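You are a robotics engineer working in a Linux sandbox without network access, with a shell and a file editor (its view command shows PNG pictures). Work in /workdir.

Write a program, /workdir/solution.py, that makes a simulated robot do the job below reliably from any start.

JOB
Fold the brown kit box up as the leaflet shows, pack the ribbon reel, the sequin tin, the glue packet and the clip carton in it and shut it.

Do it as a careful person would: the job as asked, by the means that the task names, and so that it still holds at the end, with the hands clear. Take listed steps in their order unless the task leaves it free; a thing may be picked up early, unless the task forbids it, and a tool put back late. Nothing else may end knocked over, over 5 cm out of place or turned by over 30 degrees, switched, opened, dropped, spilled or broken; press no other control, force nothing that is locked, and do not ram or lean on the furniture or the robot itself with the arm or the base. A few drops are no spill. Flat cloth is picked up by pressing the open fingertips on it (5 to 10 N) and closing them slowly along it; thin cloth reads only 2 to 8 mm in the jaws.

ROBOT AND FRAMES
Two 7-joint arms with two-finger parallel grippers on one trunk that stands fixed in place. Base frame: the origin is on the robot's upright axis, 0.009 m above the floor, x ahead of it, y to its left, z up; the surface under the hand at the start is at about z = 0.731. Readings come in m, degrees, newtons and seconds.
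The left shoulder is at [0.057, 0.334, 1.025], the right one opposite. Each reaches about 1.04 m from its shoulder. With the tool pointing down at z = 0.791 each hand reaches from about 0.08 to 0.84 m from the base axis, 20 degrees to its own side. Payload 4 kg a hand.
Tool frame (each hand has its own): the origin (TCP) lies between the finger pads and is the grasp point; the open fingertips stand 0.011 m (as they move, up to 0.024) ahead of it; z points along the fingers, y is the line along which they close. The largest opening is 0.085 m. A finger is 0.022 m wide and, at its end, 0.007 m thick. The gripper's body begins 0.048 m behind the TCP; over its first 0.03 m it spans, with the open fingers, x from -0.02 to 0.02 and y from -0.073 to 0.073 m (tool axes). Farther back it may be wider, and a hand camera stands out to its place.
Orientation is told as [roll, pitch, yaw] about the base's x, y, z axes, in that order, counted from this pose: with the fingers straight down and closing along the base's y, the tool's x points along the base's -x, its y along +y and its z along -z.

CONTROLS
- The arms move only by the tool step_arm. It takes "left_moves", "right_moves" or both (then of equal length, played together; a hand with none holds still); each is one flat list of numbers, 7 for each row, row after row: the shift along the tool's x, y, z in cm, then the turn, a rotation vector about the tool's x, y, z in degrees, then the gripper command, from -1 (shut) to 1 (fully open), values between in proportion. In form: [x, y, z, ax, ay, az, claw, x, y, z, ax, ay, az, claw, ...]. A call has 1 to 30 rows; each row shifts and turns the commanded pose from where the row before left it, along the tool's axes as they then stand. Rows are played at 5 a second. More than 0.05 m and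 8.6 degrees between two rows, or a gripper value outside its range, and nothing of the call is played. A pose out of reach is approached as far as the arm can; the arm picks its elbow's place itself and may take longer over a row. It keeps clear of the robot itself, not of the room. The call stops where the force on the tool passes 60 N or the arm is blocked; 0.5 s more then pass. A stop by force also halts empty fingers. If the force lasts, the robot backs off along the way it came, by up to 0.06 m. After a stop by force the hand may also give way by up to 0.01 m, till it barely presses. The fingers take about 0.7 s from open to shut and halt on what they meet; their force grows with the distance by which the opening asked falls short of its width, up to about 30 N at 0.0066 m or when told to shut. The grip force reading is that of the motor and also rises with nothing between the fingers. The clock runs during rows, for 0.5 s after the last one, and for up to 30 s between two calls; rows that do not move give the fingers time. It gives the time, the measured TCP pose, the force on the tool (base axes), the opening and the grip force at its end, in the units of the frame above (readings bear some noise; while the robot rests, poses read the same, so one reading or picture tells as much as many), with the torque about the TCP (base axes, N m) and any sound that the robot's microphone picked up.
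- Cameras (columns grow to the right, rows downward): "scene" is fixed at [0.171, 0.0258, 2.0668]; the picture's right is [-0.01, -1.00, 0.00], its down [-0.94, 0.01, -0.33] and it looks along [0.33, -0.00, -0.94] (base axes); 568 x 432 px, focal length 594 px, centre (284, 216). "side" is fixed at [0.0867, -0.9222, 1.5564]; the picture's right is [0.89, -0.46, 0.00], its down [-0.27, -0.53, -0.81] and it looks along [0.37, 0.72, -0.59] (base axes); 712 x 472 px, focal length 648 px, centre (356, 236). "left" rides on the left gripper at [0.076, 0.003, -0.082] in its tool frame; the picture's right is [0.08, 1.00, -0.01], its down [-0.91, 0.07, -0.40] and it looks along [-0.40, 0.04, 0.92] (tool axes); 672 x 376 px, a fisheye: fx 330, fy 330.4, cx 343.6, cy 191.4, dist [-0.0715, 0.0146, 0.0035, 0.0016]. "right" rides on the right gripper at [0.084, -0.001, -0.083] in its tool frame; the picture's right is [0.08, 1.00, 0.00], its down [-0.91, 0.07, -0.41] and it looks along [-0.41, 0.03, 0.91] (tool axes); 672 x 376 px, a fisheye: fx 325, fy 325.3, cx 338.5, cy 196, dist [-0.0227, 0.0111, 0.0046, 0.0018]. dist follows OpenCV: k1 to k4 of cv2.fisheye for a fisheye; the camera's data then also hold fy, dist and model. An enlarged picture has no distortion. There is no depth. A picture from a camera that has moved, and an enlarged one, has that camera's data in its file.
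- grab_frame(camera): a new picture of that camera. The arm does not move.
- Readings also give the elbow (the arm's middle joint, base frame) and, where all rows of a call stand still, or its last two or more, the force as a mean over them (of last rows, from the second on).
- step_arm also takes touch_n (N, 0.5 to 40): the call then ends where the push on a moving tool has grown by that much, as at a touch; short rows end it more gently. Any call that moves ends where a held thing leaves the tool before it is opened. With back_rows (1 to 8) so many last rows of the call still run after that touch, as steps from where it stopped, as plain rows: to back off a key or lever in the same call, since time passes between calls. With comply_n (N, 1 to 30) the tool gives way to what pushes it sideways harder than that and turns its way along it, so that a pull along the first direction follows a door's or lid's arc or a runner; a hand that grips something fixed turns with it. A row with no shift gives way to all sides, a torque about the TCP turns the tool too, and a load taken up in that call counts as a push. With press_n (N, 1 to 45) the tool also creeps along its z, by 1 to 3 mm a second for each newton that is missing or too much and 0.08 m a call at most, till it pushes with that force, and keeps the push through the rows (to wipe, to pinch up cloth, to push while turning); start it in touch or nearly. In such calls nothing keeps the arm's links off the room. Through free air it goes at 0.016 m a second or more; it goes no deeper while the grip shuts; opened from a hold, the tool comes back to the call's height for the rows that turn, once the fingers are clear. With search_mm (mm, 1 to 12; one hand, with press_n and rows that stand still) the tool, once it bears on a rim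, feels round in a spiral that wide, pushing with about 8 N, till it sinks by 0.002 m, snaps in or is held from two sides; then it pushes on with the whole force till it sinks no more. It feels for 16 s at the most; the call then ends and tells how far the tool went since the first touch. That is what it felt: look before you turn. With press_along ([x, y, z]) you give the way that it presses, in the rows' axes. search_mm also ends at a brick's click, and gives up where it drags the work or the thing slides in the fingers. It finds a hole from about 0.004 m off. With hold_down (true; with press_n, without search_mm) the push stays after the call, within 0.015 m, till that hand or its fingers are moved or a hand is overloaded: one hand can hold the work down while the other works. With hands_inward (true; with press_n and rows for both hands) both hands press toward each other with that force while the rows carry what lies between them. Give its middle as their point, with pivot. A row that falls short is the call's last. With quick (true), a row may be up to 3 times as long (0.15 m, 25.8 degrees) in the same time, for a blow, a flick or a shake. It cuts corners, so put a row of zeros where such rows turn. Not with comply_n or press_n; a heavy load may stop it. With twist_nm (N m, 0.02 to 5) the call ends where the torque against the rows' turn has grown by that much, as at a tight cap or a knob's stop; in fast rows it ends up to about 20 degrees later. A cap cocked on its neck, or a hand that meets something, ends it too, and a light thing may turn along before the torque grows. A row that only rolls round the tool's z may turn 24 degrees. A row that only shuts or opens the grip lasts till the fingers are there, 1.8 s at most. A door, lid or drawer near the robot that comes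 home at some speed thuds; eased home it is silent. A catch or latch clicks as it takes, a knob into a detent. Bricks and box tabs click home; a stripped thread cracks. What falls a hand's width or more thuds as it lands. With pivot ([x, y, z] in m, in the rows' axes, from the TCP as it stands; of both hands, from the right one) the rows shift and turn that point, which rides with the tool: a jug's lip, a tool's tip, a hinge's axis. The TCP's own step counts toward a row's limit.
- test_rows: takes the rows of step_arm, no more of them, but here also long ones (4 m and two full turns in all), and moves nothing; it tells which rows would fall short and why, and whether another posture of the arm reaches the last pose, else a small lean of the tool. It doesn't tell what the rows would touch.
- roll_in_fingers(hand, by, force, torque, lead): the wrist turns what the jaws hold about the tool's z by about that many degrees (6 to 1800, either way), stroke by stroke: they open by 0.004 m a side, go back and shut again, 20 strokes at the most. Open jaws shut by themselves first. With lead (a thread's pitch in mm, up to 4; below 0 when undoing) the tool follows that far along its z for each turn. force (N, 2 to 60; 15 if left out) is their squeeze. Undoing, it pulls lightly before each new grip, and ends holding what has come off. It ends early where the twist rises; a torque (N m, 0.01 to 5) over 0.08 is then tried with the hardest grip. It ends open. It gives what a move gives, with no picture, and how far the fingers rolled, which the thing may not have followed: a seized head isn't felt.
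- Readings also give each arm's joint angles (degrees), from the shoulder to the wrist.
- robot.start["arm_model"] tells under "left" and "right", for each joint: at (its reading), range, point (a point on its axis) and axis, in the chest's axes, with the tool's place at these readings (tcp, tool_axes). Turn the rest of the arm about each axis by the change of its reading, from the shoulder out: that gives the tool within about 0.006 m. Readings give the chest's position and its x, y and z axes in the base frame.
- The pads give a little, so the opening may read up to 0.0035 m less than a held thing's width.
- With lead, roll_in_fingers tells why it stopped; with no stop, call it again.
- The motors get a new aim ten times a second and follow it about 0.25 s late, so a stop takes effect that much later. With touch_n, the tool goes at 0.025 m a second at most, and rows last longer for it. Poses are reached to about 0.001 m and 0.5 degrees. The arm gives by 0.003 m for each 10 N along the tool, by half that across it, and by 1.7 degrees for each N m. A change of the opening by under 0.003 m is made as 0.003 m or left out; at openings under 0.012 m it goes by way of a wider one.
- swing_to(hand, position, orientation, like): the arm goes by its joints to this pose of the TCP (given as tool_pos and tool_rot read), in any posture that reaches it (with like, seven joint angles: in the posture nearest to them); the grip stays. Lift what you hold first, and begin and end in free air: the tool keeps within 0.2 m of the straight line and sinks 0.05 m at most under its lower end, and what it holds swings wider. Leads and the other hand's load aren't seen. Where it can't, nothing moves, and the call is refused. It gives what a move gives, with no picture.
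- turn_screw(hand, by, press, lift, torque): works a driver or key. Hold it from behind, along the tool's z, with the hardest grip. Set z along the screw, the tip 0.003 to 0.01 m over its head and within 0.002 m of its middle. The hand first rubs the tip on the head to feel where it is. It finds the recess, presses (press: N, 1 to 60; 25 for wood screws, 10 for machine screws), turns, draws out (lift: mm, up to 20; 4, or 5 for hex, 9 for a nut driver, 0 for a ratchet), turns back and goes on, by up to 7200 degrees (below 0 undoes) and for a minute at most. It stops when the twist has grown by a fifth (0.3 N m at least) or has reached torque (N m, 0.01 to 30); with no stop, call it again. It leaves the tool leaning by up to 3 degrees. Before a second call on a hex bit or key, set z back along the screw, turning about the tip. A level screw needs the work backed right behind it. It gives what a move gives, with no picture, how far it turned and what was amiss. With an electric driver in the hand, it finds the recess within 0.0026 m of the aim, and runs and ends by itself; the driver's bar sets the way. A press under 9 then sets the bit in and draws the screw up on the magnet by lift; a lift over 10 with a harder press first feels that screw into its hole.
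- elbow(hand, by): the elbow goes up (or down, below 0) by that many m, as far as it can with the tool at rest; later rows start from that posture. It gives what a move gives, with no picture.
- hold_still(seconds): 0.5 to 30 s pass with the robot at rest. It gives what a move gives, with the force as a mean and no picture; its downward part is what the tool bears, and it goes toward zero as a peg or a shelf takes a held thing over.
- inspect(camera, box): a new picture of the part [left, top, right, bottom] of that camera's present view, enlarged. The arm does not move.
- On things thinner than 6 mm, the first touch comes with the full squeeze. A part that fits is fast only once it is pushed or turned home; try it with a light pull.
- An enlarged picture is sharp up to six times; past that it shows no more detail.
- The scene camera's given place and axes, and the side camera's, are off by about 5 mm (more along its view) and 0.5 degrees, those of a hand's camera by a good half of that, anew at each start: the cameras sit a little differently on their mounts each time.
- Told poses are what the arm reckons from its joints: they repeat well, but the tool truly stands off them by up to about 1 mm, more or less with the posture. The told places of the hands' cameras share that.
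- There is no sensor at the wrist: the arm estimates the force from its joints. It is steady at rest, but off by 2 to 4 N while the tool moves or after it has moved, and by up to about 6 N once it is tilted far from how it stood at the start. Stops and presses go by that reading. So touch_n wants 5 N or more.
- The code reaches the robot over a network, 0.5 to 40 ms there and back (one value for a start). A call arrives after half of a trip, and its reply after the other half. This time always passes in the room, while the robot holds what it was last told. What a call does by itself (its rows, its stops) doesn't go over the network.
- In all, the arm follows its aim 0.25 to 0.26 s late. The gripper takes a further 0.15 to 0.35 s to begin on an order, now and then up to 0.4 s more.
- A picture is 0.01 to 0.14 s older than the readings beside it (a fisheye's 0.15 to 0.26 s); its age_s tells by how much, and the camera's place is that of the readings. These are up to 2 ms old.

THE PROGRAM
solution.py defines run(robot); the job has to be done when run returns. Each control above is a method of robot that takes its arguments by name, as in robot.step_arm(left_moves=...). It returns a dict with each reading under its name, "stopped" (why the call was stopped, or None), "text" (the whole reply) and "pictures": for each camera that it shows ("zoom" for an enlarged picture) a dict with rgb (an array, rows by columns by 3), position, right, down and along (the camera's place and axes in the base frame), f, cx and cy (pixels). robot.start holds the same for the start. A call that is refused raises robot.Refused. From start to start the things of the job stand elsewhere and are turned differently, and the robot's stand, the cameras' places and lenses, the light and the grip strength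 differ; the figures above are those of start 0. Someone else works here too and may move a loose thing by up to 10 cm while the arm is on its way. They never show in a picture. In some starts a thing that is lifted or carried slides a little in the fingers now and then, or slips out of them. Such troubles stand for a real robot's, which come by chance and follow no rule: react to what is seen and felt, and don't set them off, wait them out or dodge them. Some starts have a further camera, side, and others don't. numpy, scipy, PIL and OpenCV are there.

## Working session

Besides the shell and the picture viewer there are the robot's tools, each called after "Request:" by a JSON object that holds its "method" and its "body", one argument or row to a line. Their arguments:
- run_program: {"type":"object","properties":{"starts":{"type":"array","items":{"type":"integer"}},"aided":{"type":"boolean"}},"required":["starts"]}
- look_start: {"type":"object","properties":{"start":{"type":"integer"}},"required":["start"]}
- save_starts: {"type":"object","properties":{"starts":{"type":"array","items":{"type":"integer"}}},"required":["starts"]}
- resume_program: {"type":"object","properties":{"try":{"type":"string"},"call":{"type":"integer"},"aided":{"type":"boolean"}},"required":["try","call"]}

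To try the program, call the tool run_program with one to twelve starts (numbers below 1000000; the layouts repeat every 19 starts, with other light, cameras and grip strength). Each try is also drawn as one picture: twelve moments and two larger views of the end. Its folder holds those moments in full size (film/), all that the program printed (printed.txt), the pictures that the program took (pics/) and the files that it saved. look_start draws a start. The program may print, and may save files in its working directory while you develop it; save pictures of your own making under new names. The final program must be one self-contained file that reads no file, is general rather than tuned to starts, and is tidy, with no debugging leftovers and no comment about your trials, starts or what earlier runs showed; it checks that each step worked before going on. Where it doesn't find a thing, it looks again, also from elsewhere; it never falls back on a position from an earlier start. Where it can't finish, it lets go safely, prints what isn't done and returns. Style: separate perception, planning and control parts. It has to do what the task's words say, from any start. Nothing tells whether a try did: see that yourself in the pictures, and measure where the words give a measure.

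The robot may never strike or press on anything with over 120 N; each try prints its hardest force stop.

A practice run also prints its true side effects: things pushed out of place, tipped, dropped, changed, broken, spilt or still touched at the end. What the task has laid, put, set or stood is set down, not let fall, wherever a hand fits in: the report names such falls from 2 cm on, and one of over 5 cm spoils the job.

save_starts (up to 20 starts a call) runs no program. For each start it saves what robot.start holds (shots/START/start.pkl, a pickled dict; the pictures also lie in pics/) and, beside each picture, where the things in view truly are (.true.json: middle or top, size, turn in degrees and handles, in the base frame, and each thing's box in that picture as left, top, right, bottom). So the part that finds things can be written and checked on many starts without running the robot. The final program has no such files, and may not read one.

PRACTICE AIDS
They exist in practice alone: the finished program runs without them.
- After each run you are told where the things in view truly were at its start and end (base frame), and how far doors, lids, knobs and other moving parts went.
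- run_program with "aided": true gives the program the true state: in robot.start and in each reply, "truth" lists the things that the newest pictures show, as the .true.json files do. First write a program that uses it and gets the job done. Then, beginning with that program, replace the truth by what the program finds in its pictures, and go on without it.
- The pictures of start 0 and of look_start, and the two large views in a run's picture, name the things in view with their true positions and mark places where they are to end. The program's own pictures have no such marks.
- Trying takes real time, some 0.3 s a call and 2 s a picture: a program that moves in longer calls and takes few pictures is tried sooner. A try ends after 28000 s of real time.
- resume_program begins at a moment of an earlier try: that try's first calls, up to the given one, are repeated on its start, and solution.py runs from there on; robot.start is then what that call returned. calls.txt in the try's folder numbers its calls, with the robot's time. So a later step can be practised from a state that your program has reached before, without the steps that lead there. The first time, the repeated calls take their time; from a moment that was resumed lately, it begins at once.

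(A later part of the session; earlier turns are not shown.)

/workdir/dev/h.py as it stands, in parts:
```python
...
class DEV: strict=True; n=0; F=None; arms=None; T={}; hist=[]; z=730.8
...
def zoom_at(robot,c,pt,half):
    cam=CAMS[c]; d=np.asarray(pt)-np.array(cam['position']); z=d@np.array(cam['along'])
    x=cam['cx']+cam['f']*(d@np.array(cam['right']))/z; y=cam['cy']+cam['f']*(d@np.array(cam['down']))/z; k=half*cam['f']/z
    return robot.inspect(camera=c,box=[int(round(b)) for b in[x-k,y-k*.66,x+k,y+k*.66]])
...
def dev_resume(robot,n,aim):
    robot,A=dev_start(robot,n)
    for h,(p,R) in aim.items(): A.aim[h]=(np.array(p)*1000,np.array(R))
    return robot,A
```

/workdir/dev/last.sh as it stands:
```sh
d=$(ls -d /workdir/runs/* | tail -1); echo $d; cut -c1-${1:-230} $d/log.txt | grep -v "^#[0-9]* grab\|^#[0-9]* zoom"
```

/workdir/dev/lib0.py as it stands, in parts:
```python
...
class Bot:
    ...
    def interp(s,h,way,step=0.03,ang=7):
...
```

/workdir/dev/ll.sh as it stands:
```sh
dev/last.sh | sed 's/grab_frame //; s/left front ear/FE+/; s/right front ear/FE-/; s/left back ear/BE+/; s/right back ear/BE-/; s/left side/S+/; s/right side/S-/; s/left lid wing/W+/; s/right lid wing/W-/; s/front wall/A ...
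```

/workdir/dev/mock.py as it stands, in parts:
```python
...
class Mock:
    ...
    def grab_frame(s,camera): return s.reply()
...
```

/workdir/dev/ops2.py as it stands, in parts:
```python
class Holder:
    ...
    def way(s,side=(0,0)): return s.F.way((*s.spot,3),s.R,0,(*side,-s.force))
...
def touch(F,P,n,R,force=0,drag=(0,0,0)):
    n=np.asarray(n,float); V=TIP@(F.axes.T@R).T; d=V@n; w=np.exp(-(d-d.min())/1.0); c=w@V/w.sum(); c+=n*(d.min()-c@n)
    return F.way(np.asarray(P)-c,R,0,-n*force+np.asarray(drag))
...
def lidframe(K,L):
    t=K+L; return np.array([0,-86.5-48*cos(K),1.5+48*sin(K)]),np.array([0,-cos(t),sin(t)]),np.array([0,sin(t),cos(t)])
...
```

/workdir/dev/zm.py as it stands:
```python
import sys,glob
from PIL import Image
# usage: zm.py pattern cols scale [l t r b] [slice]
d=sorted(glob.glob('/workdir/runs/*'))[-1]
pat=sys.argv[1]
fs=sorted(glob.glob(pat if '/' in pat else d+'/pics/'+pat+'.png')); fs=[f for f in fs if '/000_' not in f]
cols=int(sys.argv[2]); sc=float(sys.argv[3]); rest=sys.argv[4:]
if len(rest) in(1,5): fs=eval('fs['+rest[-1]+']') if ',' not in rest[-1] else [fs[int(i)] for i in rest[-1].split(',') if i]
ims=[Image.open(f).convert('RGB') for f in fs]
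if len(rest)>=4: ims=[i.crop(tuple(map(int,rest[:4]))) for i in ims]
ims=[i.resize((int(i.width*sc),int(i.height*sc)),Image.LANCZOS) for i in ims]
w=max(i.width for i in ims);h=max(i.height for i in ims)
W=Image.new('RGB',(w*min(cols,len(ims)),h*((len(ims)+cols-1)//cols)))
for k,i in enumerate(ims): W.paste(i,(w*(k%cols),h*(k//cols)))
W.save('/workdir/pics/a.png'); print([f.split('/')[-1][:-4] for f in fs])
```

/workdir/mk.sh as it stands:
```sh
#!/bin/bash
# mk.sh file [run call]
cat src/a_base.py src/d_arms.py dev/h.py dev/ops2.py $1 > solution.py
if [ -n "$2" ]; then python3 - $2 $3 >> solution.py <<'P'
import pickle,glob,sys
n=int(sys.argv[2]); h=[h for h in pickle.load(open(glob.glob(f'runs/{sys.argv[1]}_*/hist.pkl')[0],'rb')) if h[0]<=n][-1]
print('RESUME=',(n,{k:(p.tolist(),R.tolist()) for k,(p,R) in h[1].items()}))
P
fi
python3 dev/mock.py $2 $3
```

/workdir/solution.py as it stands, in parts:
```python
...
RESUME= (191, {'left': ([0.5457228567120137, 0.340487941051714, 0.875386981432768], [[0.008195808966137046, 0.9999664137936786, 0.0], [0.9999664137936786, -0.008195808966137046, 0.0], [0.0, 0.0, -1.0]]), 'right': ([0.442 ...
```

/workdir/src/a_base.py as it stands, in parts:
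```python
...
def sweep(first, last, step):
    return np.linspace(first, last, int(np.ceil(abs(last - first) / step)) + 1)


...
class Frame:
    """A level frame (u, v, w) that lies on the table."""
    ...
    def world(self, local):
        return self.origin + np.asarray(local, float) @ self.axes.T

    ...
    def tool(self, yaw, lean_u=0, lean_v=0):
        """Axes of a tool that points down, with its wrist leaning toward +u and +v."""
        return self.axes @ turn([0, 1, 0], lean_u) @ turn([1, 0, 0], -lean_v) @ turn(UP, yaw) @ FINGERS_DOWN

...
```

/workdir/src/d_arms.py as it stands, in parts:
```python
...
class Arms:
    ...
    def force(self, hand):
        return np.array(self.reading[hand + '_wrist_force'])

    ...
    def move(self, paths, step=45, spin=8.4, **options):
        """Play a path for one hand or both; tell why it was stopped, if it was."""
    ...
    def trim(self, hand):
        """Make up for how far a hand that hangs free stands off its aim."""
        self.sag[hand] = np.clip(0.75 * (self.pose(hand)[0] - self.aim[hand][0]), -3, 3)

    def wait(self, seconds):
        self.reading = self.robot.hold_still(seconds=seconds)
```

View /workdir/pics/a.png

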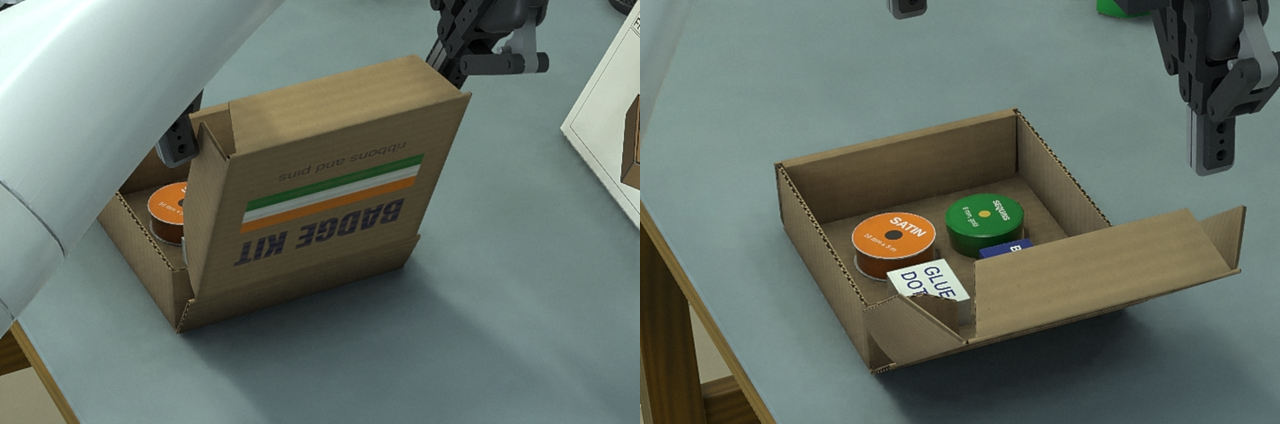

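```bash
cd /workdir
cat >> dev/ops2.py <<'E'
def fork(F,K,L,inn=0,gap=0,s=112,w=38):
    o,a,b=lidframe(K,L); R=F.tool(-148,np.interp(K+L,[45,100],[-28,-15]),np.interp(K+L,[45,100],[10,0])); X=F.axes.T@R
    B=o+s*a+np.array([np.interp(inn,[0,.25,1],[-85,-78,-55])-gap,0,0])+b*np.interp(inn,[0,.25,1],[9,-1.5,-1.5])
    return F.way(B-11*X[:,0]-w/2*X[:,1],R,w,b*1.0+[4*inn,0,0])
E
cat > dev/e12.py <<'E'
def run(robot):
    robot,A=dev_resume(robot,*RESUME); F=DEV.F=Frame(544.4,104.4,730.8,-0.3)
    look=lambda: robot.grab_frame(camera='side')
    RL=F.tool(270,0,10)
    a=fork(F,25,0,0,30)
    A.move({'left':[F.way((20,93,80),RL),F.way((20,93,55),RL),F.way((20,93,49),RL,0,(0,0,-25))],'right':[a._replace(tip=a.tip+[0,0,150]),a]}); A.trim('right')
    A.move({'right':[fork(F,K,0) for K in sweep(25,55,5)]}); look()
    A.move({'right':[fork(F,K,(K-55)/2.4) for K in sweep(58,90,4)]}); look()
    A.move({'right':[fork(F,90,15,i) for i in (.1,.25,.4,.6,.8,1)]}); zoom_at(robot,'side',F.world((0,-30,90)),200); robot.grab_frame(camera='right')
    for Ls in((20,26,32),(37,42),(48,54),(61,68)):
        A.move({'right':[fork(F,90,L,1) for L in Ls]}); look()
        if np.linalg.norm(A.force('right'))>15: return
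    R=F.tool(-90,-5,-25)
    def top(L,f=2,gap=0):
        o,a,b=lidframe(90,L); return touch(F,o+a*90-b*(1.5+gap)+[-45,0,0],-b,R,f)
    a=fork(F,90,68,1,8)
    A.move({'right':[a,a._replace(tip=a.tip+[0,0,40]),top(68,0,40)]}); look()
    A.move({'right':[top(68),top(72)]},step=10); look()
    A.move({'left':[F.way((20,93,49),RL),F.way((20,93,57),RL),F.way((20,87,55),RL)]},step=5); look()
    A.move({'right':[top(79)]},step=5); look()
    if np.linalg.norm(A.force('right'))<12:
        A.move({'left':[F.way((20,100,58),RL)]})
        A.move({'right':[top(85),top(91,5)]},step=5); look()
        A.wait(8)
    A.move({'right':[top(90,0,10),top(90,0,90)]}); look()
    A.wait(25)
    zoom_at(robot,'side',F.world((0,0,40)),200)
E
./mk.sh dev/e12.py 038 191 2>&1 | tail -5
```

```text
call 15 run:378 clearance 8.5 base cam 1 reach 576..580
mock ok: calls 32 time 58
```

Request:
{"method": "resume_program", "body": {
  "try": "038_start0",
  "call": 191,
  "aided": true
}}

```text
start 0: the program ran to its end; ended at 340 s after 14 calls; force stops 0; side effects: kit box roll is still touched; kit box right dust is still touched; kit box does not stay where it was left; kit tin does not stay where it was left; kit dots does not stay where it was left; kit reel does not stay where it was left; picture: runs/043_start0/film.png
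truly, at the start (base frame, m): brown kit box middle [0.594, 0.102, 0.732], turned 177.0 degrees; ribbon reel middle [0.512, 0.345, 0.74], turned -66.0 degrees; brown kit box inside top [0.594, 0.1, 0.734], turned 177.0 degrees; sequin tin middle [0.617, 0.333, 0.74], turned -93.0 degrees; glue packet middle [0.485, -0.352, 0.74], turned -113.0 degrees; clip carton middle [0.649, -0.341, 0.739], turned -75.0 degrees; brown kit box lid flap middle [0.58, -0.215, 0.732], turned to 0.0 degrees (shut 90.0, open 0.0); brown kit box right lid wing middle [0.489, -0.113, 0.732], turned to 0.0 degrees (shut 90.0, open 0.0); brown kit box lid middle [0.585, -0.114, 0.732], turned to 0.0 degrees (shut 90.0, open 0.0); brown kit box right front ear middle [0.494, 0.219, 0.732], turned to -0.0 degrees (shut 90.0, open 0.0); brown kit box left lid wing middle [0.68, -0.121, 0.732], turned to 0.0 degrees (shut 90.0, open 0.0); brown kit box right back ear middle [0.484, -0.003, 0.732], turned to 0.0 degrees (shut 90.0, open 0.0); brown kit box inner wall middle [0.602, 0.267, 0.732], turned to 0.0 degrees (shut 90.0, open 0.0); brown kit box wall top middle [0.6, 0.24, 0.732], turned to -0.0 degrees (shut 90.0, open 0.0); brown kit box back wall middle [0.589, -0.009, 0.732], turned to -0.0 degrees (shut 90.0, open 0.0); brown kit box front wall middle [0.599, 0.213, 0.732], turned to -0.0 degrees (shut 90.0, open 0.0)
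truly, at the end (base frame, m): brown kit box middle [0.575, 0.101, 0.745], turned -166.0 degrees; ribbon reel middle [0.537, 0.123, 0.751], turned -51.0 degrees; glue packet middle [0.556, 0.058, 0.761], turned -75.0 degrees; brown kit box wall top middle [0.553, 0.188, 0.78], turned to 89.2 degrees (shut 90.0, open 0.0); brown kit box front wall middle [0.553, 0.188, 0.756], turned to 89.4 degrees (shut 90.0, open 0.0); brown kit box inner wall middle [0.555, 0.181, 0.757], turned to 89.9 degrees (shut 90.0, open 0.0); brown kit box right lid wing middle [0.492, 0.08, 0.843], turned to 60.6 degrees (shut 90.0, open 0.0); brown kit box lid flap middle [0.56, 0.162, 0.887], turned to 93.9 degrees (shut 90.0, open 0.0); brown kit box right side middle [0.495, 0.085, 0.769], turned to 89.0 degrees (shut 90.0, open 0.0); brown kit box lid middle [0.578, 0.089, 0.854], turned to 43.0 degrees (shut 90.0, open 0.0); brown kit box left lid wing middle [0.647, 0.121, 0.841], turned to 96.7 degrees (shut 90.0, open 0.0); brown kit box back wall middle [0.595, 0.022, 0.781], turned to 91.3 degrees (shut 90.0, open 0.0); box leaflet middle [0.876, -0.021, 0.863], turned -98.0 degrees; flag middle [0.848, 0.534, 0.749], its own corners [[0.819, 0.459, 0.735], [0.789, 0.555, 0.731], [0.795, 0.621, 0.731], [0.944, 0.5, 0.732]], 36% lying open; pen pot middle [0.99, 0.344, 0.78], turned 4.0 degrees
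truly, parts that move: brown kit box lid flap turns from 90 (shut) to 0 (open) degrees: 0 at the start, 0 to 93.9 on the way, 93.9 at the end; brown kit box right lid wing turns from 90 (shut) to 0 (open) degrees: 0 at the start, 0 to 67.8 on the way, 60.6 at the end; brown kit box lid turns from 90 (shut) to 0 (open) degrees: 0 at the start, 0 to 43 on the way, 43 at the end; brown kit box right front ear turns from 90 (shut) to 0 (open) degrees: -0 at the start, -0 to -0 on the way, -0 at the end; brown kit box left lid wing turns from 90 (shut) to 0 (open) degrees: 0 at the start, 0 to 96.8 on the way, 96.7 at the end; brown kit box right back ear turns from 90 (shut) to 0 (open) degrees: 0 at the start, 0 to 109.1 on the way, 109.1 at the end; brown kit box inner wall turns from 90 (shut) to 0 (open) degrees: 0 at the start, 0 to 89.9 on the way, 89.9 at the end; brown kit box wall top turns from 90 (shut) to 0 (open) degrees: -0 at the start, -0 to 90.7 on the way, 89.2 at the end
```

```bash
cd /workdir && dev/ll.sh | sed 's/BE+=81.9, //; s/BE-=86.[56]//' | grep -v "lift\|press |\|pack |\|size"; python3 dev/zm.py '*zoom' 2 .9 -2:
```

```text
/workdir/runs/043_start0
#192 run |l 17.6,93.0,48.9 e=3.7,-1.5,12.9 f=-0.5,0.4,-23.5 |r -130.7,-216.9,66.0 w=37.8 
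#193 run |r -101.3,-159.6,129.2 w=37.8 
#194 <lambda> side T: back=55.2, lid=2.0, flap=93.9, BE-=87.9, W-=53.7
#195 run |r -103.9,-38.8,150.5 w=37.8 
#196 <lambda> side T: W+=96.8, lid=14.3, flap=93.9, BE-=90.0, W-=52.7
#197 run |l 21.2,91.6,48.9 e=7.1,-2.8,12.9 f=-4.5,2.3,-19.2 |r -73.1,-48.1,154.2 e=-1.8,0.5,-0.2 f=5.4,0.4,-0.8 w=37.8 
#198 run inspect side T: W+=96.8, lid=17.0, flap=93.9, BE-=90.0, W-=58.7 tilt 3
#199 run right T: W+=96.8, lid=17.0, flap=93.9, BE-=90.0, W-=58.9 tilt 3
#200 run |r -74.4,-18.4,140.6 e=-3.1,-0.0,-0.8 f=6.5,3.0,-1.0 w=37.8 
#201 <lambda> side T: W+=96.8, lid=33.6, flap=93.9, BE-=90.0, W-=62.5 tilt 5
#202 run |r -74.6,-4.3,131.4 e=-3.4,-1.4,1.6 f=9.0,6.0,-5.4 w=38.2 
#203 <lambda> side T: W+=96.8, lid=41.9, flap=93.9, BE-=90.1, W-=67.8 tilt 8
#204 run |l 23.9,98.8,48.7 e=9.4,4.1,12.7 f=-9.6,-4.7,-16.1 |r -73.9,5.6,127.5 e=-3.2,-6.7,14.3 f=16.3,21.6,-25.8 w=42.1 
#205 <lambda> side T: W+=96.7, lid=43.0, flap=93.9, BE-=109.1, W-=60.6, B=89.2 tilt 8
['237_zoom', '244_zoom']
```

View /workdir/pics/a.png

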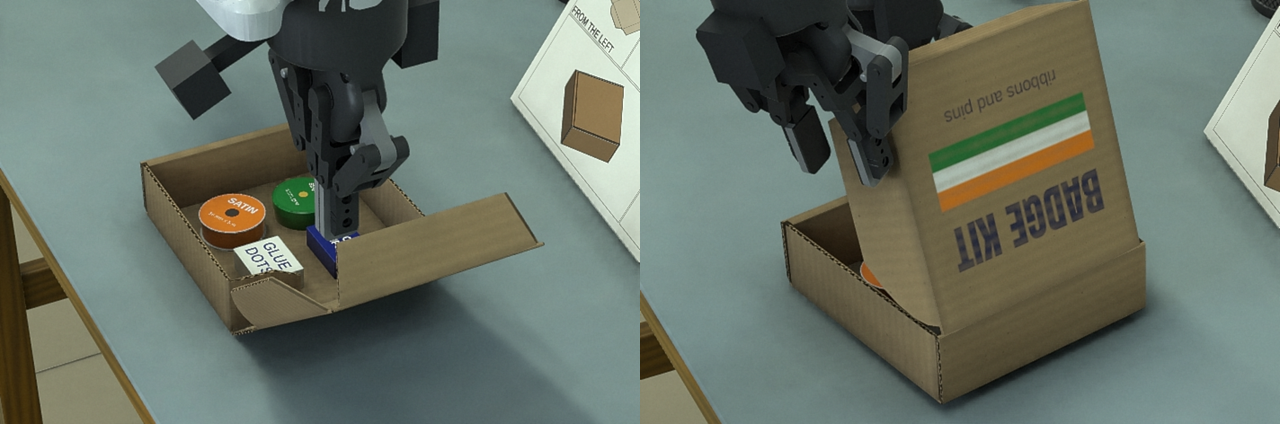

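```bash
cd /workdir && ls && ls src dev
```

```text
__pycache__
dev
mk.sh
mont.py
pics
runs
shots
solution.py
src
start0
dev:
cam.py
e1.py
e10.py
e11.py
e12.py
e13.py
e14.py
e2.py
e3.py
e4.py
e5.py
e6.py
e7.py
e8.py
e9.py
fitk.py
fitk2.py
h.py
last.sh
lib0.py
ll.sh
mock.py
ops.py
ops2.py
rect.py
top.py
zm.py

src:
a_base.py
d_arms.py
```

```bash
cd /workdir && cat src/a_base.py src/d_arms.py dev/h.py mk.sh
```

```text
"""Fold a roll-end kit box from its flat blank, pack four things in it and shut it.

Lengths are in mm, angles in degrees and forces in N, except at the robot's own interface.
"""
from collections import namedtuple

import cv2
import numpy as np
from scipy import ndimage, optimize
from scipy.spatial.transform import Rotation

# ======================================================================== geometry

HANDS = ('left', 'right')
UP = np.array([0.0, 0.0, 1.0])
FINGERS_DOWN = np.diag([-1.0, 1.0, -1.0])

# A waypoint: the point midway between the fingertips, the tool's axes, the opening and the force to exert there.
Way = namedtuple('Way', 'tip axes width push')


class Trouble(Exception):
    """A step that could not be done."""


def sin(deg):
    return np.sin(np.radians(deg))


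def cos(deg):
    return np.cos(np.radians(deg))


def turn(axis, deg):
    axis = np.asarray(axis, float)
    return Rotation.from_rotvec(axis / np.linalg.norm(axis) * np.radians(deg)).as_matrix()


def wrap(deg, period=360):
    return (deg + period / 2) % period - period / 2


def sweep(first, last, step):
    return np.linspace(first, last, int(np.ceil(abs(last - first) / step)) + 1)


def other(hand):
    return 'left' if hand == 'right' else 'right'


class Frame:
    """A level frame (u, v, w) that lies on the table."""

    def __init__(self, x, y, z, yaw):
        self.origin = np.array([x, y, z], float)
        self.yaw = float(yaw)
        self.axes = turn(UP, yaw)

    def world(self, local):
        return self.origin + np.asarray(local, float) @ self.axes.T

    def local(self, world):
        return (np.asarray(world, float) - self.origin) @ self.axes

    def tool(self, yaw, lean_u=0, lean_v=0):
        """Axes of a tool that points down, with its wrist leaning toward +u and +v."""
        return self.axes @ turn([0, 1, 0], lean_u) @ turn([1, 0, 0], -lean_v) @ turn(UP, yaw) @ FINGERS_DOWN

    def way(self, tip, axes, width=0, push=(0, 0, 0)):
        return Way(self.world(tip), axes, width, self.axes @ np.asarray(push, float))


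# ======================================================================== control

SHOULDER = {'left': np.array([57.0, 334.0, 1025.0]), 'right': np.array([57.0, -334.0, 1025.0])}
FINGER = 7.0


def tip_length(width):
    """How far the fingertips stand ahead of the TCP at this opening."""
    return -32.94 + np.sqrt(57.15 ** 2 - (width / 2 - 4.9) ** 2)


def give(hand, tip):
    """The arm's compliance at this place, in mm/N."""
    out = (tip - SHOULDER[hand]) * [1, 1, 0]
    reach = np.linalg.norm(out)
    axes = np.column_stack([out / reach, np.cross(UP, out / reach), UP])
    scale = reach / 600
    return axes @ np.array([[0.64, 0, 0.26], [0, 0.95 * scale, 0], [0.26, 0, 0.68 * scale ** 2]]) @ axes.T


class Arms:
    """Moves both hands through absolute waypoints."""

    def __init__(self, robot):
        self.robot = robot
        self.reading = robot.start
        self.aim = {hand: self.pose(hand) for hand in HANDS}
        self.opening = {hand: self.width(hand) for hand in HANDS}
        self.sag = {hand: np.zeros(3) for hand in HANDS}

    def pose(self, hand):
        axes = Rotation.from_euler('xyz', self.reading[hand + '_tool_rot'], degrees=True).as_matrix() @ FINGERS_DOWN
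        return 1000 * np.array(self.reading[hand + '_tool_pos']), axes

    def width(self, hand):
        return float(np.clip(1000 * self.reading[hand + '_width'], 0, 85))

    def force(self, hand):
        return np.array(self.reading[hand + '_wrist_force'])

    def tip(self, hand):
        place, axes = self.pose(hand)
        return place + axes[:, 2] * tip_length(self.width(hand))

    def _poses(self, hand, ways, step, spin):
        """TCP poses and openings, one for each row, along the waypoints."""
        (place, axes), poses = self.aim[hand], []
        for way in ways:
            goal = way.tip - way.axes[:, 2] * tip_length(way.width) + give(hand, way.tip) @ way.push - self.sag[hand]
            twist = Rotation.from_matrix(axes.T @ way.axes).as_rotvec()
            rows = int(max(np.linalg.norm(goal - place) / step, np.degrees(np.linalg.norm(twist)) / spin)) + 1
            for part in np.arange(1, rows + 1) / rows:
                poses.append((place + (goal - place) * part, axes @ Rotation.from_rotvec(twist * part).as_matrix(), way.width))
            place, axes = goal, way.axes
        return poses

    def _rows(self, hand, poses):
        (place, axes), rows = self.aim[hand], []
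        for goal, goal_axes, width in poses:
            rows += [*(axes.T @ (goal - place) / 10), *Rotation.from_matrix(axes.T @ goal_axes).as_rotvec(degrees=True), width / 42.5 - 1]
            place, axes = goal, goal_axes
        return [float(number) for number in rows]

    def move(self, paths, step=45, spin=8.4, **options):
        """Play a path for one hand or both; tell why it was stopped, if it was."""
        poses = {hand: self._poses(hand, ways, step, spin) for hand, ways in paths.items()}
        length = max(map(len, poses.values()))
        for first in range(0, length, 30):
            rows = {}
            for hand, whole in poses.items():
                part = (whole + whole[-1:] * (length - len(whole)))[first:first + 30]
                rows[hand + '_moves'] = self._rows(hand, part)
                self.aim[hand], self.opening[hand] = part[-1][:2], part[-1][2]
            self.reading = self.robot.step_arm(**rows, **options)
            if 'out of reach' in self.reading['text']:
                raise Trouble('a pose was out of reach')
            if self.reading['stopped']:
                self.aim = {hand: self.pose(hand) for hand in HANDS}
                return self.reading['stopped']
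        return None

    def trim(self, hand):
        """Make up for how far a hand that hangs free stands off its aim."""
        self.sag[hand] = np.clip(0.75 * (self.pose(hand)[0] - self.aim[hand][0]), -3, 3)

    def wait(self, seconds):
        self.reading = self.robot.hold_still(seconds=seconds)


# ---- dev harness
import pickle,sys,time
LOG=open('log.txt','w')
def log(*a): print(*a,file=LOG,flush=True)
def f1(v): return ','.join('%.1f'%x for x in np.ravel(v))
class DEV: strict=True; n=0; F=None; arms=None; T={}; hist=[]; z=730.8
class Spy:
    def __init__(s,r): s.r=r; s.start=r.start; s.Refused=r.Refused
    def __getattr__(s,name):
        def call(**kw):
            r=getattr(s.r,name)(**kw); DEV.n+=1
            fr=sys._getframe(1)
            while fr.f_code.co_name in('move','wait','go','picture','zoom','truth','zoom_at','tframe','<listcomp>','<dictcomp>','look') and fr.f_back: fr=fr.f_back
            o=f'#{DEV.n} {fr.f_code.co_name}'
            if name in('step_arm','hold_still','swing_to') and DEV.arms:
                a=DEV.arms; old=a.reading; a.reading=r
                DEV.hist.append((DEV.n,{h:(p/1000,R) for h,(p,R) in a.aim.items()},{k:v for k,v in r.items() if k not in('pictures','truth')}))
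                for h in HANDS:
                    if h+'_moves' in kw or np.linalg.norm(np.subtract(r[h+'_tool_pos'],old[h+'_tool_pos']))>.0015:
                        F=DEV.F or Frame(0,0,0,0); e=(a.pose(h)[0]-a.aim[h][0])@F.axes; f=-a.force(h)@F.axes
                        o+=f" |{h[0]} {f1(F.local(a.tip(h)))}"
                        if np.linalg.norm(e)>1.5: o+=f" e={f1(e)} f={f1(f)}"
                        if a.width(h)>.5: o+=f" w={a.width(h):.1f}"
                        if np.linalg.norm(e)>5 and np.linalg.norm(f)<4 and not r['stopped']: o+=' SHORT'+str(np.round(r[h+'_joint angles']).astype(int).tolist())
                a.reading=old; pickle.dump(DEV.hist,open('hist.pkl','wb'))
                o+=' '+(r['stopped'] or '')[:90]+''.join(f' SOUND {v}' for k,v in r.items() if ('sound' in k or 'hear' in k) and v)
            else: o+=' '+name+' '+str(kw.get('camera',''))
            if name in('grab_frame','inspect') and r.get('truth'):
                T={t['name'].replace('brown kit box ',''):t for t in r['truth']}; DEV.T=T
                o+=' T: '+', '.join(f"{k}={t['now']:.1f}" for k,t in sorted(T.items()) if 'now' in t and abs(t['now'])>0.6)
                if T.get('brown kit box',{}).get('tilt'): o+=f" tilt {T['brown kit box']['tilt']}"
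            log(o)
            if DEV.strict and r.get('stopped') and 'touch_n' not in kw: raise SystemError('stopped')
            return r
        return call
PIV={'front wall':(0,86.5),'back wall':(0,-86.5),'right side':(-81.5,0),'left side':(81.5,0)}
def tframe(robot,cam='scene'):
    if cam: robot.grab_frame(camera=cam)
    T=DEV.T; A=[];B=[]; pv=dict(PIV)
    flat=lambda n: n in T and abs(T[n]['now'])<4
    if flat('back wall'):
        pv['lid']=(0,-134.5)
        if flat('lid'): pv['lid flap']=(0,-296.7); pv['right lid wing']=(-76.5,-216.5); pv['left lid wing']=(76.5,-216.5)
    if flat('front wall'): pv['wall top']=(0,135)
    for k,m in pv.items():
        if k in T: A.append(m);B.append(T[k]['pivot'][:2])
    if 'brown kit box' in T: A.append((0,0));B.append(T['brown kit box']['centre'][:2])
    if len(A)<2: log('   frame kept'); return DEV.F
    A=np.array(A)@[1,1j];B=np.array(B)*1000@[1,1j]
    r=((B-B.mean())*np.conj(A-A.mean())).sum(); r/=abs(r); o=B.mean()-r*A.mean()
    log('   frame',f1([o.real,o.imag,np.degrees(np.angle(r))]),len(A))
    DEV.F=Frame(o.real,o.imag,DEV.z,np.degrees(np.angle(r))); return DEV.F
CAMS={'scene':{"position": [171, 25.8, 2066.8], "right": [-0.0135, -0.9999, 0.0], "down": [-0.9441, 0.0128, -0.3295], "along": [0.3295, -0.0045, -0.9442], "f": 593.5, "cx": 284.0, "cy": 216.0},'side':{"position": [86.7, -922.2, 1556.4], "right": [0.8883, -0.4592, 0.0], "down": [-0.2724, -0.5269, -0.8051], "along": [0.3697, 0.7152, -0.5931], "f": 648.4, "cx": 356.0, "cy": 236.0}}
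def zoom_at(robot,c,pt,half):
    cam=CAMS[c]; d=np.asarray(pt)-np.array(cam['position']); z=d@np.array(cam['along'])
    x=cam['cx']+cam['f']*(d@np.array(cam['right']))/z; y=cam['cy']+cam['f']*(d@np.array(cam['down']))/z; k=half*cam['f']/z
    return robot.inspect(camera=c,box=[int(round(b)) for b in[x-k,y-k*.66,x+k,y+k*.66]])
def dev_start(robot,n):
    DEV.n=n; robot=Spy(robot); DEV.arms=Arms(robot); return robot,DEV.arms
def dev_resume(robot,n,aim):
    robot,A=dev_start(robot,n)
    for h,(p,R) in aim.items(): A.aim[h]=(np.array(p)*1000,np.array(R))
    return robot,A
#!/bin/bash
# mk.sh file [run call]
cat src/a_base.py src/d_arms.py dev/h.py dev/ops2.py $1 > solution.py
if [ -n "$2" ]; then python3 - $2 $3 >> solution.py <<'P'
import pickle,glob,sys
n=int(sys.argv[2]); h=[h for h in pickle.load(open(glob.glob(f'runs/{sys.argv[1]}_*/hist.pkl')[0],'rb')) if h[0]<=n][-1]
print('RESUME=',(n,{k:(p.tolist(),R.tolist()) for k,(p,R) in h[1].items()}))
P
fi
python3 dev/mock.py $2 $3
```

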